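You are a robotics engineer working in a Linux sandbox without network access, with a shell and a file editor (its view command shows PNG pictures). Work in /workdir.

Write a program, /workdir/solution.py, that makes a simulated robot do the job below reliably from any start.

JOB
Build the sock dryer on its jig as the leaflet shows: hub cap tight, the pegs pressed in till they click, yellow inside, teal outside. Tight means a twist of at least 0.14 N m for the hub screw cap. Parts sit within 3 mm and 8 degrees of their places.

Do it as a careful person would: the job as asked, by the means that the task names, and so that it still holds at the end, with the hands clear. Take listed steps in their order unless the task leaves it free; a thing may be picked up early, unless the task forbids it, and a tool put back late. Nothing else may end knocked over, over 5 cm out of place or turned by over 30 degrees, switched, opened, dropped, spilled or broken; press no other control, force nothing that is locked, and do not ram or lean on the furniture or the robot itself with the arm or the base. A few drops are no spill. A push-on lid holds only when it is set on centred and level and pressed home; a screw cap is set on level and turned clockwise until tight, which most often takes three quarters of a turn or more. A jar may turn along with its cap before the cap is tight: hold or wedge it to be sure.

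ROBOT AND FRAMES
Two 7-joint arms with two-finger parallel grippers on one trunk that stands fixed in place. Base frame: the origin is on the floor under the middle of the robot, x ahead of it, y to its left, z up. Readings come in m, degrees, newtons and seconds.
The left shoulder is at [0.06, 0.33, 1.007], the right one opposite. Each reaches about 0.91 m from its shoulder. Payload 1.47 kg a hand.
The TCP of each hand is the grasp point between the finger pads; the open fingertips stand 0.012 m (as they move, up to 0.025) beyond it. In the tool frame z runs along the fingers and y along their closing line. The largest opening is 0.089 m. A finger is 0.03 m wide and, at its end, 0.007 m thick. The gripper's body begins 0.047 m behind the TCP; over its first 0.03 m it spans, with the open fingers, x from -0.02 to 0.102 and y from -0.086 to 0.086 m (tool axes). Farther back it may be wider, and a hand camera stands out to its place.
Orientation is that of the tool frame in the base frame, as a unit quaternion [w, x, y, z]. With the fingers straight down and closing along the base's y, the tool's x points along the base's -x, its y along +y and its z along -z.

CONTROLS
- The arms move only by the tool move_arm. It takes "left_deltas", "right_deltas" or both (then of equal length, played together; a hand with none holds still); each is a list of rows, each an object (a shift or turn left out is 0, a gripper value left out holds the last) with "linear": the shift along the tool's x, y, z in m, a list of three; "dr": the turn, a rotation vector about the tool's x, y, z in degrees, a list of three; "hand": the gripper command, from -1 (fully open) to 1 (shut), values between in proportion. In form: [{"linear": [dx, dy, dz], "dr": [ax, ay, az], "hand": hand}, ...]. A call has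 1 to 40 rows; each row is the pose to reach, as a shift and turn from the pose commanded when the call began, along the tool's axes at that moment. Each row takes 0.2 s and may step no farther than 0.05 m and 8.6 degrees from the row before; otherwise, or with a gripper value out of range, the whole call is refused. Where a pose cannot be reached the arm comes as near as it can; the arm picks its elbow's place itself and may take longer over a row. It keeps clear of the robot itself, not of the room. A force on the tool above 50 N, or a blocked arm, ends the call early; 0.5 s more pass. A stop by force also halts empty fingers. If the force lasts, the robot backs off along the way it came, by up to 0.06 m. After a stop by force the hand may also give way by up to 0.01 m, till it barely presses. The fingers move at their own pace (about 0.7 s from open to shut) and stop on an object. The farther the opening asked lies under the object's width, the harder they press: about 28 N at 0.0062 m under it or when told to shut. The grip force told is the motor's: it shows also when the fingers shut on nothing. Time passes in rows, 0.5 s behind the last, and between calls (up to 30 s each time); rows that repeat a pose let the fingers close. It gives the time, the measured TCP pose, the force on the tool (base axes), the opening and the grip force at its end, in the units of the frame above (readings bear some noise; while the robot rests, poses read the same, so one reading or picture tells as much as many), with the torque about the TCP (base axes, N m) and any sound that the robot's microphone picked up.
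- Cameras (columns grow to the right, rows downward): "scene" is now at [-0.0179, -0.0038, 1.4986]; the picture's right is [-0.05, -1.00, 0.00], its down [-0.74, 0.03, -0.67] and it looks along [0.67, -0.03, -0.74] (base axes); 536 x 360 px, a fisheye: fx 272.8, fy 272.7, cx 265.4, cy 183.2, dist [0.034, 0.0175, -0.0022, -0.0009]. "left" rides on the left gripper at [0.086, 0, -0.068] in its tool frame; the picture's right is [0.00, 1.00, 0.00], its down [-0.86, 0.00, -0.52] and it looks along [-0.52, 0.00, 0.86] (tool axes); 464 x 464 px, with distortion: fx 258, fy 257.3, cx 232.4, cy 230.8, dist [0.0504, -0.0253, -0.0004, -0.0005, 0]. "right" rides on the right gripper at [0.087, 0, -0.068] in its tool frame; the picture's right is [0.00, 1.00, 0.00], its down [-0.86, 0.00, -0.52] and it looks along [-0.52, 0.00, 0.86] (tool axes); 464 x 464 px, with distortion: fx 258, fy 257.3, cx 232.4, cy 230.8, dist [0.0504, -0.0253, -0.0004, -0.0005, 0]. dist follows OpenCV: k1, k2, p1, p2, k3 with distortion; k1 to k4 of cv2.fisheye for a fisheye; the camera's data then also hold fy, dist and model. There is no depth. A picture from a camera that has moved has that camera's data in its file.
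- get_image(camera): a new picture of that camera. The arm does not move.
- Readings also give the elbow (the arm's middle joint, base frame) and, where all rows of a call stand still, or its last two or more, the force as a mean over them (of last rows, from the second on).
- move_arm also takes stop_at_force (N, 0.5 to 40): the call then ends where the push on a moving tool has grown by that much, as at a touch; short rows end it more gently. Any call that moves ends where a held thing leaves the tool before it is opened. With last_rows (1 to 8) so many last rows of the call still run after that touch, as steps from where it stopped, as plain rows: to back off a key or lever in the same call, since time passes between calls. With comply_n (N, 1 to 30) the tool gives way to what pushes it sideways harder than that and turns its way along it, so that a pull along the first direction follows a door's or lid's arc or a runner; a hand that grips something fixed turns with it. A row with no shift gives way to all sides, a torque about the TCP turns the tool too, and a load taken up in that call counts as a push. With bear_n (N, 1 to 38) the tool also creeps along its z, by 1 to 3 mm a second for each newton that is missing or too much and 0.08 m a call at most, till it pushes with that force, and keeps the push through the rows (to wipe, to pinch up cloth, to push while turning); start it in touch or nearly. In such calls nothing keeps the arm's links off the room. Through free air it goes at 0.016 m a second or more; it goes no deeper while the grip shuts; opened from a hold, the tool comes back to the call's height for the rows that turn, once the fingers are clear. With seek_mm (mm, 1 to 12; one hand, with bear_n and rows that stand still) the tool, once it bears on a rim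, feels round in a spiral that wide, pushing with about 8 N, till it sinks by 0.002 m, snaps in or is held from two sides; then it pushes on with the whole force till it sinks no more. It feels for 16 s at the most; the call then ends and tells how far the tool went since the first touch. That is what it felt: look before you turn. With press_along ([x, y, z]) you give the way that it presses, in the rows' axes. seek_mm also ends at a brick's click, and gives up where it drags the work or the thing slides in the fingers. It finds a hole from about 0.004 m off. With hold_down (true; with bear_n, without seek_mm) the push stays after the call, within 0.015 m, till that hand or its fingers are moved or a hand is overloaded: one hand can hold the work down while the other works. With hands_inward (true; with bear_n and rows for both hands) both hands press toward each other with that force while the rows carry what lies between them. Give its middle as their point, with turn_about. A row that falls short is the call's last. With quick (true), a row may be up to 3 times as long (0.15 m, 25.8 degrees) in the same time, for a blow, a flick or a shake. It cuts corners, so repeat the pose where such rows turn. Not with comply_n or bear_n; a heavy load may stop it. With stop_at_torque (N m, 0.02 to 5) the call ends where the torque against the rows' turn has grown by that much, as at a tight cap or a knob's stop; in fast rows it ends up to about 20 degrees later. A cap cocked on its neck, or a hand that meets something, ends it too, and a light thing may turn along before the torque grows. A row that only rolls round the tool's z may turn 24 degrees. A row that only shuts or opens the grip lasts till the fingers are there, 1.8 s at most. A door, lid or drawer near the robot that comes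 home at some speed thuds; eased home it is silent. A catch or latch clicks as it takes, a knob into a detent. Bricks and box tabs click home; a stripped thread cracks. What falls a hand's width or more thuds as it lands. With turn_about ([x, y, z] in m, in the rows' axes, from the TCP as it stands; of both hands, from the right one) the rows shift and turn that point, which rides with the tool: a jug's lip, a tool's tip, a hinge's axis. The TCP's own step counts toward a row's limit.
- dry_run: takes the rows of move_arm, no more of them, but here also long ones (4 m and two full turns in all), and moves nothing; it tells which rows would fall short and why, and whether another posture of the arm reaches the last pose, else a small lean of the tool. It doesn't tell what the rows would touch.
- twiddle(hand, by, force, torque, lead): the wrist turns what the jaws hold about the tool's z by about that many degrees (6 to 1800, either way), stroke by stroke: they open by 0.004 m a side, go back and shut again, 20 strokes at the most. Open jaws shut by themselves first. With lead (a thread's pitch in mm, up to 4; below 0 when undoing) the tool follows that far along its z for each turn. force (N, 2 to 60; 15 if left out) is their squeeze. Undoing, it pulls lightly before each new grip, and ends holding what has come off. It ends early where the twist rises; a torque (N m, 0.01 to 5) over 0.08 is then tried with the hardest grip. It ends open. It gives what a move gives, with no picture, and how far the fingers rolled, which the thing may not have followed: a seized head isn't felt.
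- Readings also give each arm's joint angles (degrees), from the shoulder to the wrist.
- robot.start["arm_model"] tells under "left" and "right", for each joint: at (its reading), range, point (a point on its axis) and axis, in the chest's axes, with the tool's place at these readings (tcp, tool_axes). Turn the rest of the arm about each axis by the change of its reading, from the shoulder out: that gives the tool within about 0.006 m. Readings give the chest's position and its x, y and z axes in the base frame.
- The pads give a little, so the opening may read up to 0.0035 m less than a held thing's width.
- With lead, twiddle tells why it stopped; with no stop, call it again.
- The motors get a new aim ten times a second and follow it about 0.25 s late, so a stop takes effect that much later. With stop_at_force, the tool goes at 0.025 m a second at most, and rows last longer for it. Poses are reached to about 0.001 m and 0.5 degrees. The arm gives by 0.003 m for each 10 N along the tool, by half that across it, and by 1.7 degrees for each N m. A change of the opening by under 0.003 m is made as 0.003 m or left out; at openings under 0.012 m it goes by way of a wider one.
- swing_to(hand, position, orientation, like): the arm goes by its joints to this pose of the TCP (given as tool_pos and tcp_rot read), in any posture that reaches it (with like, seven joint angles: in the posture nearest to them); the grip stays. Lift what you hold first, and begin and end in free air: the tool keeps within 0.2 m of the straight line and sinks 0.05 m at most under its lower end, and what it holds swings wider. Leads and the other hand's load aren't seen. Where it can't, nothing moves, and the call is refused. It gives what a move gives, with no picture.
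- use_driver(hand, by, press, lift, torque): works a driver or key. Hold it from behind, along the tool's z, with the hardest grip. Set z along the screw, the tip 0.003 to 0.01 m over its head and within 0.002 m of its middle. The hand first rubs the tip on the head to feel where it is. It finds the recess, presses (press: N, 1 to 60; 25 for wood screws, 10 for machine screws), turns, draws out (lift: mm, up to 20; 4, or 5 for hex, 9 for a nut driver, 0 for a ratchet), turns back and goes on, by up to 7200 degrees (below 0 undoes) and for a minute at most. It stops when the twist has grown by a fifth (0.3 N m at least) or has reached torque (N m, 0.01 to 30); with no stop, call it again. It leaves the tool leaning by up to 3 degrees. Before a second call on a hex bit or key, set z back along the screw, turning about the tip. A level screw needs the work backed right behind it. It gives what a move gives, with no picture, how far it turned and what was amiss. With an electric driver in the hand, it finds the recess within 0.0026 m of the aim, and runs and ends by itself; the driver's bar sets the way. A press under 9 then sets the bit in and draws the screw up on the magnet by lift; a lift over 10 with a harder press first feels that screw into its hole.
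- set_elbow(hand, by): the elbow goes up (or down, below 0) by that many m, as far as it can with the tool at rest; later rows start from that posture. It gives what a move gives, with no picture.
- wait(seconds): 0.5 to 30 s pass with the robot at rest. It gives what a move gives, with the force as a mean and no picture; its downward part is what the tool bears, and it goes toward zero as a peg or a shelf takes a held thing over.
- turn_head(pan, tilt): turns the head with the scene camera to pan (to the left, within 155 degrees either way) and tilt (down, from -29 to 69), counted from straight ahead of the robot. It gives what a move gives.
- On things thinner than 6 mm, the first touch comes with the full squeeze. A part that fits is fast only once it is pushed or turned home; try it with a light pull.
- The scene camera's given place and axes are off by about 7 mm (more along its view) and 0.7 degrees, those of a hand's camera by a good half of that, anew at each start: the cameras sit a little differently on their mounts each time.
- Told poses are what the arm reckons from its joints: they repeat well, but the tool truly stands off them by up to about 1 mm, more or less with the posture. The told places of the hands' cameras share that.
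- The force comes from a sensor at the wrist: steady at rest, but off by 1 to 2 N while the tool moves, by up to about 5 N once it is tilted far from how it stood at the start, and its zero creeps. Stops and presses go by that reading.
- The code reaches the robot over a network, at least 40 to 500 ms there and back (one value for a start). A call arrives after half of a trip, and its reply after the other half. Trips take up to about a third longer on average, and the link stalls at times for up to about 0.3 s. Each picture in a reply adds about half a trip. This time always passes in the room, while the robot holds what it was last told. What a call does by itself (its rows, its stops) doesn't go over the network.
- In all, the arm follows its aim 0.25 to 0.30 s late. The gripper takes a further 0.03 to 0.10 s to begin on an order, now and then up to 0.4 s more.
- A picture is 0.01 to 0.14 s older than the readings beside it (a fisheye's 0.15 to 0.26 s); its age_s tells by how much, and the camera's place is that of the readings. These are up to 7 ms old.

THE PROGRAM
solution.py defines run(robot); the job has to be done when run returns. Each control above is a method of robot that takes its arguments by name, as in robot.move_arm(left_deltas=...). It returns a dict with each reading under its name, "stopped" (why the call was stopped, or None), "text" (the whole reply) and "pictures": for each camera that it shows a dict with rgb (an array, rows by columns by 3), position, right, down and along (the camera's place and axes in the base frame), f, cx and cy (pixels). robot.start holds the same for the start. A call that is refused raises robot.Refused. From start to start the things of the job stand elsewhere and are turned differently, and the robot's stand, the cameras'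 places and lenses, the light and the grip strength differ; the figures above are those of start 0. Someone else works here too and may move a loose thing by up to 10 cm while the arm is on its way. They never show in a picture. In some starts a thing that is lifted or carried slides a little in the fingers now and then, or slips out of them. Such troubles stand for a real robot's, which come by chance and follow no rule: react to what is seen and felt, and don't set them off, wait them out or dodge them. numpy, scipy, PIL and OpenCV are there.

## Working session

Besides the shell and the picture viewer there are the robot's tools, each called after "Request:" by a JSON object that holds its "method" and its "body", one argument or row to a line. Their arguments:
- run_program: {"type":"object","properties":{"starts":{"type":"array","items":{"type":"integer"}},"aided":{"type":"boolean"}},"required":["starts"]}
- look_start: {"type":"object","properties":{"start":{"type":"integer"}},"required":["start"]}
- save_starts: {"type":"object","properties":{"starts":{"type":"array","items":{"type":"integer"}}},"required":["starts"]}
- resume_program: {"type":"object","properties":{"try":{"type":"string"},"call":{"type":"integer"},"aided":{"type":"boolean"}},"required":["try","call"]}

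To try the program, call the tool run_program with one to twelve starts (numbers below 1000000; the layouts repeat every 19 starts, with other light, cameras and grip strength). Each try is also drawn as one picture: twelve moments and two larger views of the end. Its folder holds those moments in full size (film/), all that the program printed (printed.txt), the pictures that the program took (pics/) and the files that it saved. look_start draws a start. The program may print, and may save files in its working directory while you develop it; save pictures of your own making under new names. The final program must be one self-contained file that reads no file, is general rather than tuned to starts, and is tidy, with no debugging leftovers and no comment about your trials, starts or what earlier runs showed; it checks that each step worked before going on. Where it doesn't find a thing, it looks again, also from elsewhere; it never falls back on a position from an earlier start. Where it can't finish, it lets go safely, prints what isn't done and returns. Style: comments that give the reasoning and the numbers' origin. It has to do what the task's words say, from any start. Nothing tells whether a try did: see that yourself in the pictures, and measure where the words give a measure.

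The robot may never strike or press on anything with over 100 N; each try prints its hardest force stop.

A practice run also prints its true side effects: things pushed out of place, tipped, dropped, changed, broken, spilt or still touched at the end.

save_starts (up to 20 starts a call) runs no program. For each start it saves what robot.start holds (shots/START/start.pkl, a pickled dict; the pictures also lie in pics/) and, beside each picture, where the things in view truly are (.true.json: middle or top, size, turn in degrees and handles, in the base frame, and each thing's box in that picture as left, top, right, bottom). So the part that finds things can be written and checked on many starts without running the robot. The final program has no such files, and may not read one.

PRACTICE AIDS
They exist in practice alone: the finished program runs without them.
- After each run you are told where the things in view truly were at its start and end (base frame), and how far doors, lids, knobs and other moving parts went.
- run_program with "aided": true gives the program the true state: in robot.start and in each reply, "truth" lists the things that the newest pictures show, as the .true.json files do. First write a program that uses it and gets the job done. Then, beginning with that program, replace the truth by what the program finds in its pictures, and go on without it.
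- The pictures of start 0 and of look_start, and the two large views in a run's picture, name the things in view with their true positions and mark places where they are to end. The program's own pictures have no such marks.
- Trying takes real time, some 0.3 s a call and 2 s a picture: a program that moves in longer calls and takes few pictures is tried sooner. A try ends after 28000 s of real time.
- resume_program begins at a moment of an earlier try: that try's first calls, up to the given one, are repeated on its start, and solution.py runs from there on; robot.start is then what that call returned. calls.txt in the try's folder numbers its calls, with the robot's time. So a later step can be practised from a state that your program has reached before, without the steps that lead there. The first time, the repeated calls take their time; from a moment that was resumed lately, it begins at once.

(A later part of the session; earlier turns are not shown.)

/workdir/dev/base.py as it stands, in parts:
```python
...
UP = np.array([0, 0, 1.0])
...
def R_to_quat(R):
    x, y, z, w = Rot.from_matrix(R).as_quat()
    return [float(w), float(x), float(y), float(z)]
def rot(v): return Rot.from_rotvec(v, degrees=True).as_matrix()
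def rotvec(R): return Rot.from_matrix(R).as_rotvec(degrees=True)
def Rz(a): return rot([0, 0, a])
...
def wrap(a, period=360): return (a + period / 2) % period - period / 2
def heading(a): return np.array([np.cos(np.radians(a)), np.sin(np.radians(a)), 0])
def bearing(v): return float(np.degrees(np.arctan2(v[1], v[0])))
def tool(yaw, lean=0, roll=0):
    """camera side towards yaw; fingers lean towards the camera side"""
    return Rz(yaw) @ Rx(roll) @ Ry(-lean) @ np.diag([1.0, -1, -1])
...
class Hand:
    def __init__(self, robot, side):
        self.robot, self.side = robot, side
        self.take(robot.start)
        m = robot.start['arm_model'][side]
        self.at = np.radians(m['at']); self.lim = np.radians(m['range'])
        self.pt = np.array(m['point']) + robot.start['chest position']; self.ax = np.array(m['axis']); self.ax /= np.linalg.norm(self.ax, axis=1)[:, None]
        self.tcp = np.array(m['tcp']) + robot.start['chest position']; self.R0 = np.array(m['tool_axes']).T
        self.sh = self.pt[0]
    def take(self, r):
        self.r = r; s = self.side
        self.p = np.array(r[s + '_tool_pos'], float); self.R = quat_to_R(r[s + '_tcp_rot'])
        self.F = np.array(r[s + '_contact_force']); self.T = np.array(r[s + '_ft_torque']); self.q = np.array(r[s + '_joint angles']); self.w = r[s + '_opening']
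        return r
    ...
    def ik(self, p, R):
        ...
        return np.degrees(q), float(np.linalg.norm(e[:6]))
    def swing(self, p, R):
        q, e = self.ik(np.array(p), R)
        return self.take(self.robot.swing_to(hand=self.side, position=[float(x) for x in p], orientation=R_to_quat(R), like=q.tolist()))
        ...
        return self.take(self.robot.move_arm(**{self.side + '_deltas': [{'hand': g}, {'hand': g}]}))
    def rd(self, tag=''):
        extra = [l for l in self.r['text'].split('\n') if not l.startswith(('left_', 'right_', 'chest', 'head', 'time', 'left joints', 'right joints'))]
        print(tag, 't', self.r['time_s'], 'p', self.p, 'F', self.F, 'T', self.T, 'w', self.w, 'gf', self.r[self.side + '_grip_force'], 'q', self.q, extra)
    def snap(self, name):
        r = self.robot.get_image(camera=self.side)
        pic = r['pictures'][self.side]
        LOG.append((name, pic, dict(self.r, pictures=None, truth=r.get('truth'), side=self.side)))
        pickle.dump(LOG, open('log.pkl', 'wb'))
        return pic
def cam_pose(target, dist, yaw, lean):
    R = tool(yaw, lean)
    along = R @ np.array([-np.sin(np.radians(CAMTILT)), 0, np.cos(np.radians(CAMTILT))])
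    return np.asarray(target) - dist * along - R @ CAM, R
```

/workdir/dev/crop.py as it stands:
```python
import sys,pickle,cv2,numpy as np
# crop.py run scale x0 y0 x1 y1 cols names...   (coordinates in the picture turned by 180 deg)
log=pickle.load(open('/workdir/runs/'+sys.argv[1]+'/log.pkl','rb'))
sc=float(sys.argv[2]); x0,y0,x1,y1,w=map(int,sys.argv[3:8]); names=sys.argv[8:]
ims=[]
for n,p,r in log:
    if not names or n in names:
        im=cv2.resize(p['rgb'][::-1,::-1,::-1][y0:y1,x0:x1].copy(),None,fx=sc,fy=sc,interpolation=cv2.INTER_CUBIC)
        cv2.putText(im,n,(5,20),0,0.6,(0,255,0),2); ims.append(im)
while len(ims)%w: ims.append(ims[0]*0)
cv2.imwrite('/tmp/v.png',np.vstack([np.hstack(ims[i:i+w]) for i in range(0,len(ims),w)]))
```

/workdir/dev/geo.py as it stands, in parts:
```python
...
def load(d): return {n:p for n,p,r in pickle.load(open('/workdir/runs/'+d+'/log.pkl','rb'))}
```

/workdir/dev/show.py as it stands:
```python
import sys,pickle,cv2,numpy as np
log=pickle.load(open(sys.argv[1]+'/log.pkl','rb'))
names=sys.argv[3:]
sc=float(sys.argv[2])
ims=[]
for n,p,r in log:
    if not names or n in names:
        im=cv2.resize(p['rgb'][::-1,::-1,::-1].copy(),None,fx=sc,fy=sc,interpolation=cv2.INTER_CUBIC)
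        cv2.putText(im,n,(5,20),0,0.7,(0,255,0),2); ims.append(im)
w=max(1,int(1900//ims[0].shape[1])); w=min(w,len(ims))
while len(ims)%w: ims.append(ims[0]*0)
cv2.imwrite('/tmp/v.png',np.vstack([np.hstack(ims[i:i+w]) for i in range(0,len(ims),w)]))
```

Request:
{"method": "run_program", "body": {
  "starts": [0],
  "aided": true
}}

```text
start 0: the program ran to its end; ended at 91 s after 58 calls; force stops 0; side effects: none; picture: runs/006_start0/film.png
truly, at the start (base frame, m): sock dryer arm middle [0.555, 0.327, 0.739], turned 78.0 degrees; sock dryer arm middle [0.614, 0.26, 0.739], turned 85.0 degrees; sock dryer arm middle [0.663, 0.357, 0.739], turned 92.0 degrees; sock dryer arm middle [0.729, 0.306, 0.739], turned 90.0 degrees; sock dryer arm middle [0.775, 0.288, 0.739], turned 86.0 degrees; sock dryer arm middle [0.831, 0.285, 0.739], turned 77.0 degrees; yellow sock peg middle [0.604, -0.228, 0.767], turned 0.0 degrees; teal sock peg middle [0.712, -0.228, 0.767], turned 0.0 degrees; yellow sock peg middle [0.604, -0.27, 0.767], turned 0.0 degrees; teal sock peg middle [0.712, -0.27, 0.767], turned 0.0 degrees; yellow sock peg middle [0.604, -0.312, 0.767], turned 0.0 degrees; teal sock peg middle [0.712, -0.312, 0.767], turned 0.0 degrees; yellow sock peg middle [0.658, -0.228, 0.767], turned 0.0 degrees; teal sock peg middle [0.766, -0.228, 0.767], turned 0.0 degrees; yellow sock peg middle [0.658, -0.27, 0.767], turned 0.0 degrees; teal sock peg middle [0.766, -0.27, 0.767], turned 0.0 degrees
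truly, at the end (base frame, m): sock dryer arm middle [0.555, 0.327, 0.739], turned 78.0 degrees; sock dryer arm middle [0.614, 0.26, 0.739], turned 85.0 degrees; sock dryer arm middle [0.663, 0.357, 0.739], turned 92.0 degrees; sock dryer arm middle [0.729, 0.306, 0.739], turned 90.0 degrees; sock dryer arm middle [0.775, 0.288, 0.739], turned 86.0 degrees; sock dryer arm middle [0.831, 0.285, 0.739], turned 77.0 degrees; yellow sock peg middle [0.604, -0.228, 0.767], turned 0.0 degrees; teal sock peg middle [0.712, -0.228, 0.767], turned 0.0 degrees; yellow sock peg middle [0.604, -0.27, 0.767], turned 0.0 degrees; teal sock peg middle [0.712, -0.27, 0.767], turned 0.0 degrees; yellow sock peg middle [0.658, -0.228, 0.767], turned 0.0 degrees; teal sock peg middle [0.766, -0.228, 0.767], turned 0.0 degrees; yellow sock peg middle [0.658, -0.27, 0.767], turned 0.0 degrees; teal sock peg middle [0.766, -0.27, 0.767], turned 0.0 degrees; yellow sock peg middle [0.658, -0.312, 0.767], turned 0.0 degrees; teal sock peg middle [0.766, -0.312, 0.767], turned 0.0 degrees
-0.17  0.05  0.04] [ 23.6  53.4   7.2  69.5 -12.5  12.7   6.6]
wait     t 56.2 [ 0.4 -0.4 -0.4] [-0.17  0.05  0.04] [ 23.6  53.4   7.2  69.5 -12.5  12.7   6.6]
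zero     t 58.2 [ 0.4  0.7 -0.4] [-0.17  0.05  0.04] [ 23.8  53.5   7.2  69.2 -12.5  12.8   6.7]
zero     t 59.5 [ 0.4  0.6 -0.4] [-0.17  0.05  0.04] [ 23.7  53.5   7.2  69.2 -12.5  12.8   6.7]
+x.2     t 60.8 [ 0.4  0.6 -0.4] [-0.17  0.05  0.04] [ 23.7  53.5   7.2  69.2 -12.5  12.8   6.7]
+x.2     t 62.0 [ 0.4  0.6 -0.4] [-0.17  0.05  0.04] [ 23.7  53.5   7.2  69.2 -12.5  12.8   6.7]
+x.2     t 63.2 [ 0.4  0.6 -0.4] [-0.17  0.05  0.04] [ 23.7  53.5   7.2  69.2 -12.5  12.8   6.7]
+x.2     t 64.5 [ 0.4  0.6 -0.4] [-0.17  0.05  0.04] [ 23.7  53.5   7.2  69.2 -12.5  12.8   6.7]
-x.2     t 65.7 [ 0.4  0.6 -0.4] [-0.17  0.05  0.04] [ 23.7  53.5   7.2  69.2 -12.5  12.8   6.7]
-x.2     t 67.0 [ 0.4  0.6 -0.4] [-0.17  0.05  0.04] [ 23.7  53.5   7.2  69.2 -12.5  12.8   6.7]
-x.2     t 68.2 [ 0.4  0.6 -0.4] [-0.17  0.05  0.04] [ 23.7  53.5   7.2  69.2 -12.5  12.8   6.7]
-x.2     t 69.4 [ 0.4  0.6 -0.4] [-0.17  0.05  0.04] [ 23.7  53.5   7.2  69.2 -12.5  12.8   6.7]
+y.3     t 70.5 [ 0.4  0.6 -0.4] [-0.17  0.05  0.04] [ 23.7  53.5   7.2  69.2 -12.5  12.8   6.7]
+y.3     t 71.8 [-0.6  1.4 -0.6] [-0.17  0.05  0.04] [ 23.9  53.4   7.   69.4 -12.6  12.7   6.9]
+y.3     t 73.0 [-0.5  1.4 -0.6] [-0.17  0.05  0.04] [ 23.9  53.4   7.   69.4 -12.6  12.7   6.9]
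-y.3     t 74.3 [-0.5  1.4 -0.6] [-0.17  0.05  0.04] [ 23.9  53.4   7.   69.4 -12.6  12.7   6.9]
-y.3     t 75.5 [-0.8  0.4 -0.4] [-0.17  0.05  0.04] [ 23.8  53.3   7.1  69.6 -12.6  12.6   6.8]
-y.3     t 76.7 [-0.9  0.4 -0.4] [-0.17  0.05  0.04] [ 23.8  53.3   7.1  69.6 -12.6  12.6   6.8]
-z5      t 78.3 [ 0.1  0.4 -5.7] [-0.17  0.05  0.04] [ 23.8  53.9   7.   69.3 -12.6  12.3   6.8]
-z5      t 79.9 [  0.1   0.5 -10.2] [-0.17  0.05  0.04] [ 23.9  54.3   6.9  69.4 -12.6  11.8   6.9]
-z5      t 81.6 [  0.    0.4 -15.5] [-0.17  0.05  0.04] [ 24.   54.9   6.7  69.4 -12.6  11.3   7. ]
shut     t 83.2 [  0.    0.5 -15.3] [-0.17  0.05  0.04] [ 24.   54.9   6.7  69.3 -12.6  11.3   7. ]
open     t 84.9 [  0.    0.5 -15.3] [-0.17  0.05  0.04] [ 24.   54.9   6.7  69.3 -12.6  11.3   7. ]
+z15     t 86.5 [0.  0.5 0. ] [-0.17  0.05  0.04] [ 23.8  53.4   7.1  69.3 -12.5  12.8   6.7]
-z15h    t 88.8 [ -0.2   0.3 -14.8] [-0.17  0.05  0.04] [ 24.   54.8   6.7  69.5 -12.6  11.3   6.9]
+z15h    t 91.0 [-0.2  0.7 -0.2] [-0.17  0.05  0.04] [ 23.8  53.4   7.1  69.4 -12.4  12.8   6.7]
```

```bash
cd /workdir; cat runs/006_start0/printed.txt | head -30
```

```text
go       t 9.3 [-0.1  1.  -0.5] [0.34 0.08 0.06] [  0.4   7.4   6.4 127.1  -6.5  25.8  12. ]
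wait     t 10.8 [-0.1  0.5 -0.1] [ 0.25 -0.04 -0.07] [  0.4   7.4   6.3 127.2  -6.5  25.8  12. ]
wait     t 12.4 [-0.1  0.5 -0.1] [ 0.25 -0.04 -0.07] [  0.4   7.4   6.3 127.2  -6.5  25.8  12. ]
wait     t 13.8 [ 0.1  0.4 -0.3] [ 0.25 -0.04 -0.07] [  0.4   7.4   6.3 127.2  -6.5  25.8  12. ]
zero     t 15.1 [ 0.   0.5 -0.3] [ 0.25 -0.04 -0.07] [  0.4   7.4   6.3 127.2  -6.5  25.8  12. ]
zero     t 16.3 [ 0.   0.5 -0.3] [ 0.25 -0.04 -0.07] [  0.4   7.4   6.3 127.2  -6.5  25.8  12. ]
+x.2     t 17.5 [ 0.1  0.4 -0.3] [ 0.25 -0.04 -0.07] [  0.4   7.4   6.3 127.2  -6.5  25.8  12. ]
+x.2     t 18.8 [ 0.1  0.5 -0.3] [ 0.25 -0.04 -0.07] [  0.4   7.4   6.3 127.2  -6.5  25.8  12. ]
+x.2     t 20.0 [ 0.9  0.4 -0.2] [ 0.25 -0.04 -0.07] [  0.4   7.5   6.3 126.9  -6.5  25.8  12. ]
+x.2     t 21.2 [ 0.8  0.4 -0.3] [ 0.25 -0.04 -0.07] [  0.4   7.5   6.3 126.9  -6.5  25.8  12. ]
-x.2     t 22.4 [ 0.8  0.4 -0.3] [ 0.25 -0.04 -0.07] [  0.4   7.5   6.3 126.9  -6.5  25.8  12. ]
-x.2     t 23.7 [ 0.8  0.4 -0.3] [ 0.25 -0.04 -0.07] [  0.4   7.5   6.3 126.9  -6.5  25.8  12. ]
-x.2     t 24.9 [-0.2  0.4 -0.4] [ 0.25 -0.04 -0.07] [  0.4   7.4   6.3 127.2  -6.5  25.7  12. ]
-x.2     t 26.2 [-0.2  0.4 -0.3] [ 0.25 -0.04 -0.07] [  0.4   7.4   6.3 127.2  -6.5  25.8  12. ]
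+y.3     t 27.4 [-0.2  0.4 -0.3] [ 0.25 -0.04 -0.07] [  0.4   7.4   6.3 127.2  -6.5  25.8  12. ]
+y.3     t 28.5 [-0.2  1.5 -0.3] [ 0.25 -0.04 -0.07] [  0.5   7.4   6.4 127.1  -6.6  25.8  12.2]
+y.3     t 29.8 [-0.2  1.5 -0.3] [ 0.25 -0.04 -0.07] [  0.5   7.4   6.4 127.1  -6.6  25.8  12.2]
-y.3     t 31.0 [-0.2  1.5 -0.3] [ 0.25 -0.04 -0.07] [  0.5   7.4   6.4 127.1  -6.6  25.8  12.2]
-y.3     t 32.3 [-0.1  0.4 -0.4] [ 0.25 -0.04 -0.07] [  0.4   7.4   6.3 127.2  -6.5  25.7  12. ]
-y.3     t 33.5 [-0.1  0.5 -0.3] [ 0.25 -0.04 -0.07] [  0.4   7.4   6.3 127.2  -6.5  25.8  12. ]
-z5      t 35.1 [-0.1  0.6 -4.7] [ 0.25 -0.04 -0.07] [  0.5   7.9   6.2 127.4  -6.7  25.   12.3]
-z5      t 36.7 [  0.    0.4 -10.4] [ 0.25  0.08 -0.07] [  0.5   8.5   6.1 127.6  -7.   24.2  12.5]
-z5      t 38.3 [  0.3   0.7 -14.6] [ 0.25 -0.04 -0.07] [  0.6   9.    6.1 127.8  -7.3  23.5  12.7]
shut     t 40.4 [  0.2   0.8 -14.6] [ 0.25 -0.04 -0.07] [  0.6   9.    6.1 127.8  -7.3  23.5  12.7]
open     t 41.8 [  0.2   0.8 -14.6] [ 0.25 -0.04 -0.07] [  0.6   9.    6.1 127.8  -7.3  23.5  12.7]
+z15     t 43.4 [-0.1  0.6 -0.1] [ 0.25 -0.04 -0.07] [  0.4   7.4   6.3 127.1  -6.4  25.8  12. ]
-z15h    t 45.7 [  0.1   0.5 -14.8] [ 0.25 -0.04 -0.07] [  0.6   9.    6.  127.9  -7.3  23.5  12.7]
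+z15h    t 47.9 [-0.5  0.5 -0.1] [ 0.25 -0.04 -0.07] [  0.5   7.3   6.3 127.2  -6.4  25.8  12. ]
go       t 51.6 [ 0.5 -0.6 -0.3] [-0.17  0.05  0.04] [ 23.6  53.4   7.2  69.4 -12.5  12.7   6.6]
wait     t 53.2 [ 0.4 -0.4 -0.4] [-0.17  0.05  0.04] [ 23.6  53.4   7.2  69.5 -12.5  12.7   6.6]
```

```bash
cd /workdir/dev
cat > reach.py <<'EOF'
from base import *
SH={'L':np.array([0.06,0.33,1.007]),'R':np.array([0.06,-0.33,1.007])}
def stretch(h,p,R):
    d=p-0.247*R[:,2]-SH[h]; a=d@R[:,2]; return np.hypot(a,np.sqrt(d@d-a*a)-0.076)
hub=np.array([0.71,0.03,0])
def best(h,G,yaw,ext=0.014,lim=0.642):
    for lean in range(0,71,5):
        R=tool(yaw,lean)
        if max(stretch(h,G+[0,0,dz]-ext*R[:,2],R) for dz in (0,0.03))<lim: return lean
    return -1
print('sockets: min lean for lean direction radial-out, +90, inward, -90')
for r in (0.092,0.155):
  for phi in range(30,360,60):
    G=hub+r*heading(phi)+[0,0,0.872]
    print(r,phi,{h:[best(h,G,phi+k) for k in (0,90,180,270)] for h in 'LR'})
print('rack')
for x in (0.604,0.658,0.712,0.766):
  for y in (-0.228,-0.27,-0.312):
    print(x,y,{h:[best(h,np.array([x,y,0.787]),k) for k in (0,90,180,270)] for h in 'LR'})
print('arms')
for r in (0.062,0.12):
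  for phi in range(30,360,60):
    G=hub+r*heading(phi)+[0,0,0.822]
    print(r,phi,{h:[best(h,G,phi+k,0.016) for k in (0,180)] for h in 'LR'})
EOF
python3 reach.py
```

```text
sockets: min lean for lean direction radial-out, +90, inward, -90
0.092 30 {'L': [25, -1, -1, 25], 'R': [35, -1, -1, -1]}
0.092 90 {'L': [0, 0, 0, 0], 'R': [40, -1, -1, 25]}
0.092 150 {'L': [0, 0, 0, 0], 'R': [-1, -1, 5, 5]}
0.092 210 {'L': [0, 0, 0, 0], 'R': [0, 0, 0, 0]}
0.092 270 {'L': [30, 15, -1, -1], 'R': [-1, 5, 5, -1]}
0.092 330 {'L': [25, -1, -1, -1], 'R': [40, 30, -1, -1]}
0.155 30 {'L': [40, -1, -1, 40], 'R': [60, -1, -1, -1]}
0.155 90 {'L': [0, 0, 0, 0], 'R': [60, -1, -1, 40]}
0.155 150 {'L': [0, 0, 0, 0], 'R': [0, 0, 0, 0]}
0.155 210 {'L': [0, 0, 0, 0], 'R': [0, 0, 0, 0]}
0.155 270 {'L': [40, 30, -1, -1], 'R': [0, 0, 0, 0]}
0.155 330 {'L': [45, -1, -1, -1], 'R': [60, 45, -1, -1]}
rack
0.604 -0.228 {'L': [25, -1, -1, 25], 'R': [0, 0, 0, 0]}
0.604 -0.27 {'L': [40, -1, -1, 35], 'R': [0, 0, 0, 0]}
0.604 -0.312 {'L': [-1, -1, -1, 50], 'R': [0, 0, 0, 0]}
0.658 -0.228 {'L': [40, -1, -1, 45], 'R': [0, 0, 0, 0]}
0.658 -0.27 {'L': [-1, -1, -1, -1], 'R': [0, 0, 0, 0]}
0.658 -0.312 {'L': [-1, -1, -1, -1], 'R': [0, 0, 0, 0]}
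0.712 -0.228 {'L': [-1, -1, -1, -1], 'R': [0, 0, 0, 0]}
0.712 -0.27 {'L': [-1, -1, -1, -1], 'R': [0, 0, 0, 0]}
0.712 -0.312 {'L': [-1, -1, -1, -1], 'R': [0, 0, 0, 0]}
0.766 -0.228 {'L': [-1, -1, -1, -1], 'R': [0, 0, 0, 0]}
0.766 -0.27 {'L': [-1, -1, -1, -1], 'R': [0, 0, 0, 0]}
0.766 -0.312 {'L': [-1, -1, -1, -1], 'R': [0, 0, 0, 0]}
arms
0.062 30 {'L': [20, -1], 'R': [25, -1]}
0.062 90 {'L': [0, 0], 'R': [30, -1]}
0.062 150 {'L': [0, 0], 'R': [-1, 5]}
0.062 210 {'L': [0, 0], 'R': [0, 0]}
0.062 270 {'L': [20, -1], 'R': [-1, 5]}
0.062 330 {'L': [15, -1], 'R': [30, -1]}
0.12 30 {'L': [30, -1], 'R': [40, -1]}
0.12 90 {'L': [0, 0], 'R': [45, -1]}
0.12 150 {'L': [0, 0], 'R': [0, 0]}
0.12 210 {'L': [0, 0], 'R': [0, 0]}
0.12 270 {'L': [30, -1], 'R': [0, 0]}
0.12 330 {'L': [30, -1], 'R': [45, -1]}
```

```bash
cd /workdir/dev; cat > vis.py <<'EOF'
from base import *

class View:
    def __init__(self, pic, mount=None):
        self.rgb = np.ascontiguousarray(pic['rgb']).astype(np.float32)
        self.f = np.array([pic['f'], pic['fy']], float); self.c = np.array([pic['cx'], pic['cy']], float)
        self.dist = np.array(pic['dist'], float); self.fisheye = pic['model'] == 'fisheye'
        self.told_t = np.array(pic['position'], float)
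        u, _, vt = np.linalg.svd(np.array([pic['right'], pic['down'], pic['along']], float).T)
        self.told_R = u @ vt
        self.set_mount(np.zeros(9) if mount is None else mount)
    def set_mount(self, m):
        self.t = self.told_t + self.told_R @ m[:3] / 1000
        self.R = self.told_R @ rot(m[3:6])
        self.zoom = 1 + m[6] / 100; self.off = m[7:9]
    def project(self, X):
        X = np.asarray(X, float)
        c = (X.reshape(-1, 3) - self.t) @ self.R
        n = c[:, :2] / np.maximum(c[:, 2:], 1e-3)
        r2 = np.minimum((n * n).sum(1), 400.0); d = self.dist
        if self.fisheye:
            r = np.sqrt(r2) + 1e-9; a = np.arctan(r)
            n = n * (a * np.polyval([d[3], d[2], d[1], d[0], 1], a * a) / r)[:, None]
        else:
            r2 = np.minimum(r2, 2.0); x, y = n.T
            n = n * (1 + d[0] * r2 + d[1] * r2 * r2)[:, None] + np.c_[2 * d[2] * x * y + d[3] * (r2 + 2 * x * x), d[2] * (r2 + 2 * y * y) + 2 * d[3] * x * y]
        return (n * self.f * self.zoom + self.c + self.off).reshape(X.shape[:-1] + (2,))

def sample(img, uv):
    uv = uv.astype(np.float32)
    return cv2.remap(img, uv[..., 0], uv[..., 1], cv2.INTER_CUBIC, borderMode=cv2.BORDER_CONSTANT)

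def line(a, b, n, margin=1.0):
    """edge points (mm) with tangents; the brighter side lies to the left, seen from above"""
    a, b = np.array(a, float), np.array(b, float); L = np.linalg.norm(b - a); t = (b - a) / L
    return np.c_[a + np.linspace(margin, L - margin, n)[:, None] * t, np.tile(t, (n, 1))]
def arc(c, r, angles, sign=1):
    a = np.radians(angles); z = np.zeros_like(a)
    return np.c_[np.array(c) + r * np.c_[np.cos(a), np.sin(a), z], sign * np.c_[-np.sin(a), np.cos(a), z]]
def placed(E, p, R): return np.c_[p + E[:, :3] @ R.T / 1000, E[:, 3:] @ R.T]

def measure(v, img, E, reach):
    uv = v.project(E[:, :3]); t = v.project(E[:, :3] + 1e-4 * E[:, 3:]) - uv
    t /= np.linalg.norm(t, axis=1)[:, None] + 1e-12
    n = np.c_[-t[:, 1], t[:, 0]]       # towards the darker side
    s = np.arange(-reach - 2, reach + 2.01, 0.25)
    P = uv[:, None] + s[None, :, None] * n[:, None]
    prof = sum(sample(img, P + k * t[:, None]) for k in (-0.7, 0, 0.7)) / 3
    g = -np.gradient(cv2.GaussianBlur(prof, (0, 1), 2.0), 0.25, axis=1)
    peak = (g[:, 1:-1] >= g[:, :-2]) & (g[:, 1:-1] > g[:, 2:]) & (np.abs(s[1:-1]) <= reach)
    score = np.where(peak, g[:, 1:-1] * np.exp(-0.5 * (s[1:-1] / reach) ** 2), -1)
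    k = score.argmax(1) + 1; i = np.arange(len(k))
    a, b, c = g[i, k - 1], g[i, k], g[i, k + 1]
    off = s[k] + 0.25 * 0.5 * (a - c) / np.minimum(a - 2 * b + c, -1e-6)
    h, w = img.shape
    ok = (score.max(1) > 0) & (uv > 5).all(1) & (uv < [w - 6, h - 6]).all(1)
    return uv + off[:, None] * n, n, np.where(ok, np.clip((b - 2) / 8, 0, 1), 0)

def fit(views, model, x0, sigma, reaches=(4, 3, 2, 1.5), mask=None, prep=None):
    """model(x, i) -> edges in base frame for view i; last entry of x: swell of bright areas (px)"""
    x = np.array(x0, float); sigma = np.array(sigma, float); free = np.nonzero(sigma > 0)[0]
    for reach in reaches:
        if prep: prep(x)
        obs = []
        for i, v in enumerate(views):
            E = model(x, i); q, n, w = measure(v, v.rgb[..., 2].copy(), E, reach)
            if mask: w = w * mask(v, E, x, i)
            obs.append((q, n, w))
        W = np.concatenate([o[2] for o in obs])
        def res(x):
            if prep: prep(x)
            return np.concatenate([((v.project(model(x, i)[:, :3]) - q) * n).sum(1) + x[-1] for i, (v, (q, n, w)) in enumerate(zip(views, obs))])
        r = res(x); J = np.array([(res(x + 0.01 * np.eye(len(x))[k]) - r) / 0.01 for k in free]).T
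        d = np.zeros(len(free))
        for it in range(8):
            e = r + J @ d; sc = max(0.25, reach / 2 * 0.6 ** it)
            w = W / (1 + (e / sc) ** 2) / 0.3 ** 2
            H = J.T @ (J * w[:, None]) + np.diag(1 / sigma[free] ** 2)
            d = d - np.linalg.solve(H, J.T @ (w * e) + (x[free] + d - np.array(x0)[free]) / sigma[free] ** 2)
        x[free] += d
    e = res(x); sd = np.zeros(len(x)); sd[free] = np.sqrt(np.diag(np.linalg.inv(H)))
    return x, sd, e, W
EOF
cat > m4.py <<'EOF'
from vis import *
import geo
def hub_edges(half=6.4, ro=35.0):
    out = []
    a = np.sqrt(ro * ro - half * half)
    tip = [half * np.sqrt(3), half, 0]; A = [a, half, 0]; B = ro * heading(30); C = Rz(60) @ [a, -half, 0]
    W = np.vstack([line(tip, A, 10, 2.5), line(A, B, 4, 2), line(B, C, 4, 2), line(C, tip, 10, 2.5)])
    return np.vstack([np.c_[W[:, :3] @ Rz(k).T, W[:, 3:] @ Rz(k).T] for k in range(0, 360, 60)])
def arm_edges(g):
    r0, r1, hw, zr, zb, zs, s1, s2, ro, rb, zh, rh = g   # x=0 at root hole, z=0 at the bottom
    return np.vstack([line([r0, -hw, zr], [r1, -hw, zr], 10), line([r1, hw, zr], [r0, hw, zr], 10), line([r0, hw, zr], [r0, -hw, zr], 5,2), line([r1, -hw, zr], [r1, hw, zr], 5,2),
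        arc([0, 0, zr], rh, np.arange(0, 360, 30), -1),
        line([r1 + 4, -hw, zb], [s1 - 10, -hw, zb], 10), line([s1 - 10, hw, zb], [r1 + 4, hw, zb], 10),
        line([s1 + 10, -hw, zb], [s2 - 10, -hw, zb], 10), line([s2 - 10, hw, zb], [s1 + 10, hw, zb], 10),
        arc([s1, 0, zs], ro, np.r_[60:121:12, 240:301:12]), arc([s2, 0, zs], ro, np.arange(-120, 121, 15)),
        arc([s1, 0, zh], rb, np.arange(0, 360, 30), -1), arc([s2, 0, zh], rb, np.arange(0, 360, 30), -1)])
if __name__ == '__main__':
    A = geo.load('004_start0'); B = geo.load('003_start0'); C = geo.load('002_start0')
    hubs = [A[n] for n in ('hub0', 'hub1', 'hub2', 'hub3', 'hub6', 'hub7')] + [B[n] for n in ('hub0', 'hub2', 'hub3', 'hub6')] + [C['hub2']]
    arms = [A[n] for n in ('arm0', 'arm1', 'arm2', 'arm3', 'above')] + [C['arms_close']]
    views = [View(p) for p in hubs + arms]; nh = len(hubs)
    def prep(x):
        for v in views: v.set_mount(x[:9])
    def model(x, i):
        if i < nh: return placed(hub_edges(x[13], x[14]), x[9:12] / 1000, Rz(x[12]))
        return placed(arm_edges(x[19:31]), x[15:18] / 1000, Rz(x[18]))
    a = np.array([555, 327, 730]) - 65.3 * heading(78)
    g = [-8.7, 17.3, 6, 18, 13, 16, 67.5, 130, 8.5, 3.1, 14.5, 3]
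    x0 = np.r_[np.zeros(9), 710, 30, 832, 30, 6.3, 35, a, 78, g, 0]
    for lens in (0, 1):
        sig = np.r_[4, 4, 4, .5, .5, .5, lens * 1, lens * 3, lens * 3, 9, 9, 9, 9, 1, 1, 5, 5, 0, 3, np.ones(12), .5]
        x, sd, e, W = fit(views, model, x0, sig, reaches=(10, 8, 6, 4, 3, 2, 1.5, 1.5), prep=prep)
        print('mount', x[:9], '\nsd', sd[:9]); print('hub', x[9:15]); print('arm', x[15:19], a, '\n', x[19:], '\n', sd[19:])
        print('rms', np.sqrt(np.average(np.minimum(e * e, 1), weights=W)))
        for i, v in enumerate(views):
            o = x[9:13] if i < nh else x[15:19]
            E = hub_edges(x[13], x[14]) if i < nh else arm_edges(x[19:31])
            y, s, e, W = fit([v], lambda y, i: placed(E, y[:3] / 1000, Rz(y[3])), np.r_[o, 0], [9, 9, 9, 9, .5], reaches=(2, 1.5))
            print(i, np.round(y - np.r_[o, 0], 2), np.round(s, 2), 'rms %.2f' % np.sqrt(np.average(np.minimum(e * e, 1), weights=W)))
EOF
time python3 m4.py
```

```text
mount [ 0.7153 -1.9851 -1.3898  0.3086  0.461  -0.1507  0.      0.      0.    ] 
sd [0.0303 0.0348 0.0476 0.0114 0.0099 0.0127 0.     0.     0.    ]
hub [710.3779  30.5667 825.6398  30.0269   6.6308  35.5111]
arm [543.0397 264.1333 730.      78.5346] [541.4234 263.127  730.    ] 
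 [ -8.7765  16.9125   5.8374  17.5594  12.7402  15.0576  66.939  129.7631   8.4139   3.2515  13.9449   3.0151   0.1396] 
 [0.0518 0.0568 0.0212 0.0461 0.0504 0.0474 0.05   0.0607 0.025  0.0256 0.0511 0.0282 0.0325]
rms 0.24633108773275775
0 [ 0.21  0.02 -0.85  0.03  0.33] [0.03 0.03 0.17 0.05 0.03] rms 0.26
1 [-0.02 -0.03  0.11 -0.04  0.12] [0.06 0.04 0.32 0.07 0.03] rms 0.13
2 [ 0.05  0.12 -0.07  0.02  0.18] [0.03 0.03 0.15 0.05 0.03] rms 0.23
3 [-0.36  0.04 -0.01 -0.06  0.09] [0.02 0.02 0.15 0.05 0.03] rms 0.18
4 [-0.13 -0.05  0.08 -0.04  0.1 ] [0.08 0.04 0.14 0.05 0.03] rms 0.12
5 [0.03 0.13 0.05 0.02 0.12] [0.06 0.08 0.11 0.05 0.03] rms 0.15
6 [ 0.02 -0.04 -0.18 -0.02  0.12] [0.16 0.1  0.23 0.07 0.03] rms 0.12
7 [ 0.01 -0.05  0.15 -0.07  0.11] [0.11 0.03 0.17 0.05 0.03] rms 0.13
8 [ 0.22 -0.23 -0.09  0.02  0.16] [0.27 0.06 0.21 0.08 0.03] rms 0.18
9 [ 0.08  0.1  -0.18 -0.06  0.13] [0.26 0.05 0.55 0.09 0.03] rms 0.13
10 [-0.05 -0.07  0.09  0.02  0.14] [0.09 0.02 0.12 0.05 0.03] rms 0.17
11 [-0.07 -0.06 -0.12 -0.03  0.17] [0.03 0.03 0.08 0.02 0.03] rms 0.16
12 [-0.04  0.07 -0.08 -0.02  0.18] [0.03 0.03 0.08 0.02 0.03] rms 0.15
13 [-0.04  0.08 -0.35 -0.01  0.19] [0.03 0.03 0.08 0.02 0.03] rms 0.17
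14 [ 0.03  0.04  0.04 -0.01  0.13] [0.06 0.03 0.06 0.03 0.03] rms 0.22
15 [-0.01 -0.33  0.23 -0.    0.18] [0.03 0.08 0.08 0.03 0.03] rms 0.27
16 [ 0.04 -0.09  0.15  0.05  0.05] [0.04 0.03 0.06 0.02 0.03] rms 0.18
mount [ 0.7567 -1.9723 -1.6229  0.3111  0.5091 -0.1636  0.1376  0.3017  0.0013] 
sd [0.0382 0.0367 0.1817 0.0338 0.0283 0.0138 0.114  0.1268 0.1589]
hub [710.3719  30.5806 825.6539  30.0395   6.6284  35.501 ]
arm [543.0439 264.1084 730.      78.5487] [541.4234 263.127  730.    ] 
 [ -8.7901  16.9114   5.842   17.5696  12.7335  15.0493  66.9693 129.81     8.4166   3.2484  13.9498   3.0185   0.1385] 
 [0.0512 0.0569 0.0215 0.0462 0.0506 0.0489 0.0504 0.0622 0.0253 0.0257 0.0521 0.0282 0.0329]
rms 0.24439600211305643
0 [ 0.22  0.02 -0.82  0.03  0.33] [0.03 0.03 0.17 0.06 0.03] rms 0.26
1 [ 0.01 -0.01  0.06 -0.04  0.12] [0.06 0.04 0.32 0.07 0.03] rms 0.13
2 [ 0.04  0.1  -0.03  0.02  0.18] [0.03 0.03 0.15 0.05 0.03] rms 0.23
3 [-0.34  0.03  0.04 -0.06  0.09] [0.02 0.02 0.15 0.05 0.03] rms 0.18
4 [-0.15 -0.04  0.1  -0.03  0.1 ] [0.08 0.04 0.14 0.05 0.03] rms 0.12
5 [0.01 0.14 0.09 0.01 0.12] [0.06 0.08 0.11 0.05 0.03] rms 0.15
6 [ 0.06 -0.07 -0.26 -0.03  0.12] [0.16 0.1  0.23 0.07 0.03] rms 0.12
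7 [ 0.04 -0.03  0.1  -0.07  0.1 ] [0.11 0.03 0.17 0.05 0.03] rms 0.14
8 [ 0.31 -0.25 -0.17  0.02  0.16] [0.27 0.06 0.21 0.08 0.03] rms 0.18
9 [ 0.2   0.11 -0.4  -0.05  0.13] [0.26 0.05 0.55 0.09 0.03] rms 0.13
10 [-0.07 -0.09  0.13  0.01  0.14] [0.09 0.02 0.12 0.05 0.03] rms 0.17
11 [-0.07 -0.07 -0.15 -0.03  0.16] [0.03 0.03 0.08 0.02 0.03] rms 0.16
12 [-0.03  0.07 -0.1  -0.02  0.17] [0.03 0.03 0.08 0.02 0.03] rms 0.15
13 [-0.03  0.09 -0.37 -0.01  0.19] [0.03 0.03 0.08 0.02 0.03] rms 0.17
14 [ 0.01  0.04  0.01 -0.01  0.13] [0.06 0.03 0.06 0.03 0.03] rms 0.22
15 [-0.02 -0.28  0.19 -0.01  0.18] [0.03 0.08 0.08 0.03 0.03] rms 0.26
16 [ 0.03 -0.07  0.17  0.06  0.05] [0.04 0.03 0.06 0.02 0.03] rms 0.19
real	0m3.636s
user	0m5.271s
sys	0m0.139s
```

```bash
cd /workdir/dev
python3 - <<'EOF'
s=open('base.py').read()
a=s.index("    def swing(self"); b=s.index("    def rd(self")
new='''    def sync(self, force=False):
        if force or np.linalg.norm(self.p - self.cp) > 0.0012 or np.linalg.norm(rotvec(self.R.T @ self.cR)) > 0.8:
            self.cp, self.cR = self.p.copy(), self.R.copy()
    def swing(self, p, R):
        q, e = self.ik(np.array(p), R)
        self.take(self.robot.swing_to(hand=self.side, position=[float(x) for x in p], orientation=R_to_quat(R), like=q.tolist()))
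        self.cp, self.cR = np.array(p, float), R; self.sync()
    def path(self, p, R, step=0.04, turn=8.0, n=None):
        def split(pp, RR):
            az = bearing(pp - self.sh)
            z = RR[:, 2]; c = np.cross(-UP, z); s = np.linalg.norm(c)
            tilt = c / s * np.degrees(np.arctan2(s, -z[2])) if s > 1e-9 else np.zeros(3)
            return tilt, az + wrap(bearing((rot(tilt).T @ RR)[:, 0]) - az)
        t0, y0 = split(self.cp, self.cR); t1, y1 = split(p, R)
        if n is None:
            n = int(max(1, np.ceil(np.linalg.norm(p - self.cp) / step), np.ceil((np.linalg.norm(t1 - t0) + abs(y1 - y0)) / turn)))
        return [(self.cp + (p - self.cp) * s, rot(t0 + (t1 - t0) * s) @ tool(y0 + (y1 - y0) * s)) for s in np.arange(1, n + 1) / n]
    def rows(self, poses, grip=None):
        out = []
        for p, R in poses:
            row = {'linear': (self.cR.T @ (p - self.cp)).tolist(), 'dr': rotvec(self.cR.T @ R).tolist()}
            if grip is not None: row['hand'] = 1.0 if grip <= 0 else float(np.clip(1 - 2 * grip / 0.0887, -1, 1))
            out.append(row)
        return out
    def play(self, poses, grip=None, contact=False, **kw):
        while poses:
            k = 20 if len(poses) > 22 else 22
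            self.take(self.robot.move_arm(**{self.side + '_deltas': self.rows(poses[:k], grip)}, **kw))
            self.cp, self.cR = poses[:k][-1]
            poses = poses[k:]
            if self.r['stopped'] or 'bear_n' in kw: self.sync(True); break
            if not contact: self.sync()
        return self.r
    def go(self, p=None, R=None, step=0.04, turn=8.0, grip=None, n=None, hold=0, **kw):
        p = self.cp if p is None else np.array(p, float)
        R = self.cR if R is None else R
        poses = self.path(p, R, step, turn, n)
        self.play(poses + [poses[-1]] * hold, grip, **kw)
        err = np.linalg.norm(self.p - p)
        if not self.r['stopped'] and err > 0.002:
            print('  go', self.side, p, 'err %.4f stretch %.4f' % (err, self.stretch(p, R)))
        return self.r
    def fine(self, p, R, **kw):
        p = np.array(p, float)
        self.go(p + [0, 0, 0.012], R, **kw)
        self.go(p + [0, 0, 0.006], R, n=2)
        self.cp = np.r_[self.p[:2], self.cp[2]]
        self.go(p, R, n=2)
    def grip(self, w):
        return self.play([(self.cp, self.cR)] * 2, grip=w, contact=True)
'''
s=s[:a]+new+s[b:]
s=s.replace("        self.sh = self.pt[0]\n","        self.sh = self.pt[0]; self.cp, self.cR = self.p.copy(), self.R.copy()\n")
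s=s.replace("""        print(tag, 't', self.r['time_s'], 'p', self.p, 'F', self.F, 'T', self.T, 'w', self.w, 'gf', self.r[self.side + '_grip_force'], 'q', self.q, extra)""",
"""        extra = [e[:24] if 'changed by as much' in e else e for e in extra]
        print(tag, 't', self.r['time_s'], 'p', self.p, 'F', self.F, 'T', self.T, 'w', self.w, extra or '')""")
open('base.py','w').write(s)
EOF
cat > e6.py <<'EOF'
HUB = np.array([0.7104, 0.0305, 0.8256])
def truth(H, name):
    r = H.robot.get_image(camera='scene')
    return [t for t in r['truth'] if name in t['name']]
def run(robot):
    L, Rr = Hand(robot, 'left'), Hand(robot, 'right')
    L.swing([0.52, 0.25, 1.0], tool(0, 20))
    Rr.swing([0.45, -0.45, 1.0], tool(-10, 20))
    arms = sorted([t for t in robot.start['truth'] if 'arm' in t['name']], key=lambda t: t['centre'][0])
    plan = [(330, 0, 22, 0), (30, 0, 22, 0.0008), (270, 0, 22, 0.0015), (210, 180, 0, 0), (150, 180, 0, 0), (90, 180, 0, 0)]
    for k, (t, (phi, side, lean, off)) in enumerate(zip(arms, plan)):
        c = np.array(t['centre']); yaw = t['yaw']
        if k == 5:
            R = tool(-3, 50); tip = np.array([-0.015, 0, 0.0245])
            G = np.r_[c[:2], 0.743] - 0.02 * heading(yaw)
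            L.go(G - R @ tip + [0, 0, 0.06], R, grip=0.012); L.snap('drag0')
            L.go(G - R @ tip + [0, 0, -0.004], R, step=0.003, stop_at_force=3); L.rd('dragtouch')
            L.play(L.path(L.cp + [-0.1, 0, 0], R, step=0.01), bear_n=4, press_along=(R.T @ -UP).tolist()); L.rd('drag')
            L.go(L.cp + [0, 0, 0.06]); L.snap('drag1')
            t = max([t for t in truth(L, 'arm') if t['centre'][2] < 0.75], key=lambda t: t['centre'][0]); print(t)
            c = np.array(t['centre']); yaw = t['yaw']
        hole = np.r_[c[:2], 0.73] - 0.0647 * heading(yaw) + [0.0005, 0.0003, 0]
        R = tool(yaw + side, lean)
        low = 0.0245 * np.cos(np.radians(lean)) + 0.015 * np.sin(np.radians(abs(lean)))
        G = hole + 0.036 * heading(yaw) + [0, 0, 0.007]
        p = G - R[:, 2] * (low + 0.002 - 0.007) / np.cos(np.radians(lean))
        L.go(np.r_[p[:2], 0.92], R, grip=0.024); L.fine(p + [0, 0, 0.025], R)
        L.go(p, R, step=0.005, stop_at_force=5); L.rd('down%d' % k)
        L.grip(0); L.rd('grip')
        held = L.R.T @ (hole - L.p)
        L.go(L.cp + 0.02 * heading(yaw) + [0, 0, 0.01]); L.go(np.r_[L.cp[:2], 0.9])
        R2 = tool(phi + side, lean)
        seat = HUB + 0.025 * heading(phi) - [0, 0, 0.018] + off * heading(phi + 90)
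        p2 = seat - R2 @ held
        L.go(np.r_[p2[:2], 0.9], R2); L.fine(p2 + [0, 0, 0.018], R2); L.snap('hover%d' % k); print('goal', p2)
        L.go(p2 - [0, 0, 0.003], R2, step=0.002, stop_at_force=4); L.rd('insert')
        if L.p[2] > p2[2] + 0.002:
            L.snap('stuck%d' % k)
            L.play([(L.cp, L.cR)] * 3, bear_n=8, seek_mm=3, press_along=(R2.T @ -UP).tolist()); L.rd('seek')
        L.snap('in%d' % k)
        L.grip(0.03); L.rd('open'); L.go(L.cp + [0, 0, 0.07]); L.snap('after%d' % k)
    for t in truth(L, 'arm'): print(t)
    p, R = cam_pose(HUB, 0.22, -25, 31); L.go(p, R, grip=0.0887, hold=2); L.snap('end')
EOF
cat base.py e6.py > ../solution.py
```

```text
(no output)
```

Request:
{"method": "run_program", "body": {
  "starts": [0],
  "aided": true
}}

```text
start 0: the program ran to its end; ended at 237 s after 123 calls; force stops 0; side effects: none; picture: runs/007_start0/film.png
truly, at the start (base frame, m): sock dryer arm middle [0.555, 0.327, 0.739], turned 78.0 degrees; sock dryer arm middle [0.614, 0.26, 0.739], turned 85.0 degrees; sock dryer arm middle [0.663, 0.357, 0.739], turned 92.0 degrees; sock dryer arm middle [0.729, 0.306, 0.739], turned 90.0 degrees; sock dryer arm middle [0.775, 0.288, 0.739], turned 86.0 degrees; sock dryer arm middle [0.831, 0.285, 0.739], turned 77.0 degrees; yellow sock peg middle [0.604, -0.228, 0.767], turned 0.0 degrees; teal sock peg middle [0.712, -0.228, 0.767], turned 0.0 degrees; yellow sock peg middle [0.604, -0.27, 0.767], turned 0.0 degrees; teal sock peg middle [0.712, -0.27, 0.767], turned 0.0 degrees; yellow sock peg middle [0.604, -0.312, 0.767], turned 0.0 degrees; teal sock peg middle [0.712, -0.312, 0.767], turned 0.0 degrees; yellow sock peg middle [0.658, -0.228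, 0.767], turned 0.0 degrees; teal sock peg middle [0.766, -0.228, 0.767], turned 0.0 degrees; yellow sock peg middle [0.658, -0.27, 0.767], turned 0.0 degrees; teal sock peg middle [0.766, -0.27, 0.767], turned 0.0 degrees
truly, at the end (base frame, m): sock dryer arm middle [0.788, -0.014, 0.817], turned -30.0 degrees; sock dryer arm middle [0.612, 0.261, 0.739], turned 84.0 degrees; sock dryer arm middle [0.711, -0.059, 0.817], turned -89.0 degrees; sock dryer arm middle [0.633, -0.015, 0.817], turned -149.0 degrees; sock dryer arm middle [0.633, 0.076, 0.817], turned 150.0 degrees; sock dryer arm middle [0.794, 0.285, 0.739], turned 80.0 degrees; yellow sock peg middle [0.604, -0.228, 0.767], turned 0.0 degrees; teal sock peg middle [0.712, -0.228, 0.767], turned 0.0 degrees; yellow sock peg middle [0.604, -0.27, 0.767], turned 0.0 degrees; teal sock peg middle [0.712, -0.27, 0.767], turned 0.0 degrees; yellow sock peg middle [0.604, -0.312, 0.767], turned 0.0 degrees; teal sock peg middle [0.712, -0.312, 0.767], turned 0.0 degrees; yellow sock peg middle [0.658, -0.228, 0.767], turned 0.0 degrees; teal sock peg middle [0.766, -0.228, 0.767], turned 0.0 degrees; yellow sock peg middle [0.658, -0.27, 0.767], turned 0.0 degrees; teal sock peg middle [0.766, -0.27, 0.767], turned 0.0 degrees
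 go left [0.7754 0.2803 0.9   ] err 0.0299 stretch 0.6563
  go left [0.6571 0.0618 0.8646] err 0.0021 stretch 0.5879
goal [0.6571 0.0618 0.8346]
insert t 179.9 p [0.6576 0.0622 0.8356] F [0.4 0.2 1. ] T [ 0.08  0.19 -0.01] w 0.0119 ['stopped in row 10 (left ']
open t 182.3 p [0.6573 0.0622 0.8356] F [ 0.   0.  -0.6] T [-0.01  0.    0.  ] w 0.0299 
dragtouch t 194.1 p [0.8184 0.2659 0.7707] F [1.  1.5 1. ] T [-0.13  0.17 -0.17] w 0.0119 ['stopped in row 22 (left ']
drag t 197.1 p [0.7175 0.2648 0.7629] F [ 1.2  1.2 -0.3] T [-0.13  0.07 -0.16] w 0.0119 
{'name': 'sock dryer arm', 'centre': [0.794, 0.285, 0.739], 'size': [0.148, 0.017, 0.018], 'yaw': 80.0, 'tilt': 0, 'foot_top_z': [0.73, 0.748]}
  go left [0.7895 0.257  0.92  ] err 0.0117 stretch 0.6764
  go left [0.7895 0.257  0.7935] err 0.0583 stretch 0.6580
  go left [0.7895 0.257  0.7875] err 0.0424 stretch 0.6577
  go left [0.7895 0.257  0.7815] err 0.0254 stretch 0.6575
  go left [0.7895 0.257  0.7565] err 0.0369 stretch 0.6572
down5 t 211.2 p [0.7849 0.2583 0.7931] F [ 0.3 -0.2 -0.6] T [0.05 0.03 0.  ] w 0.0241 ['left hand out of reach, approached as far as the arm can: row 4 (row 4: the arm is stretched; short by 0.005 m and 0.0 degrees)']
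grip t 213.1 p [0.7849 0.2571 0.7931] F [ 0.   0.  -0.2] T [ 0.   -0.01  0.  ] w 0.0 
  go left [0.7884 0.278  0.8031] err 0.0022 stretch 0.6510
  go left [0.7863 0.2775 0.9   ] err 0.0860 stretch 0.6620
goal [0.7076 0.0909 0.8707]
insert t 226.6 p [0.7074 0.092  0.8672] F [-0.3  0.   0. ] T [ 0.   -0.04  0.  ] w 0.0 
open t 229.2 p [0.7076 0.0919 0.8676] F [-0.2  0.1 -0.1] T [-0.01 -0.03  0.  ] w 0.0299 
{'name': 'sock dryer arm', 'centre': [0.788, -0.014, 0.817], 'size': [0.148, 0.017, 0.018], 'yaw': -30.0, 'tilt': 0, 'foot_top_z': [0.808, 0.826]}
{'name': 'sock dryer arm', 'centre': [0.612, 0.261, 0.739], 'size': [0.148, 0.017, 0.018], 'yaw': 84.0, 'tilt': 0, 'foot_top_z': [0.73, 0.748]}
{'name': 'sock dryer arm', 'centre': [0.711, -0.059, 0.817], 'size': [0.148, 0.017, 0.018], 'yaw': -89.0, 'tilt': 0, 'foot_top_z': [0.808, 0.826]}
{'name': 'sock dryer arm', 'centre': [0.633, -0.015, 0.817], 'size': [0.148, 0.017, 0.018], 'yaw': -149.0, 'tilt': 0, 'foot_top_z': [0.808, 0.826]}
{'name': 'sock dryer arm', 'centre': [0.633, 0.076, 0.817], 'size': [0.148, 0.017, 0.018], 'yaw': 150.0, 'tilt': 0, 'foot_top_z': [0.808, 0.826]}
{'name': 'sock dryer arm', 'centre': [0.794, 0.285, 0.739], 'size': [0.148, 0.017, 0.018], 'yaw': 80.0, 'tilt': 0, 'foot_top_z': [0.73, 0.748]}
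```

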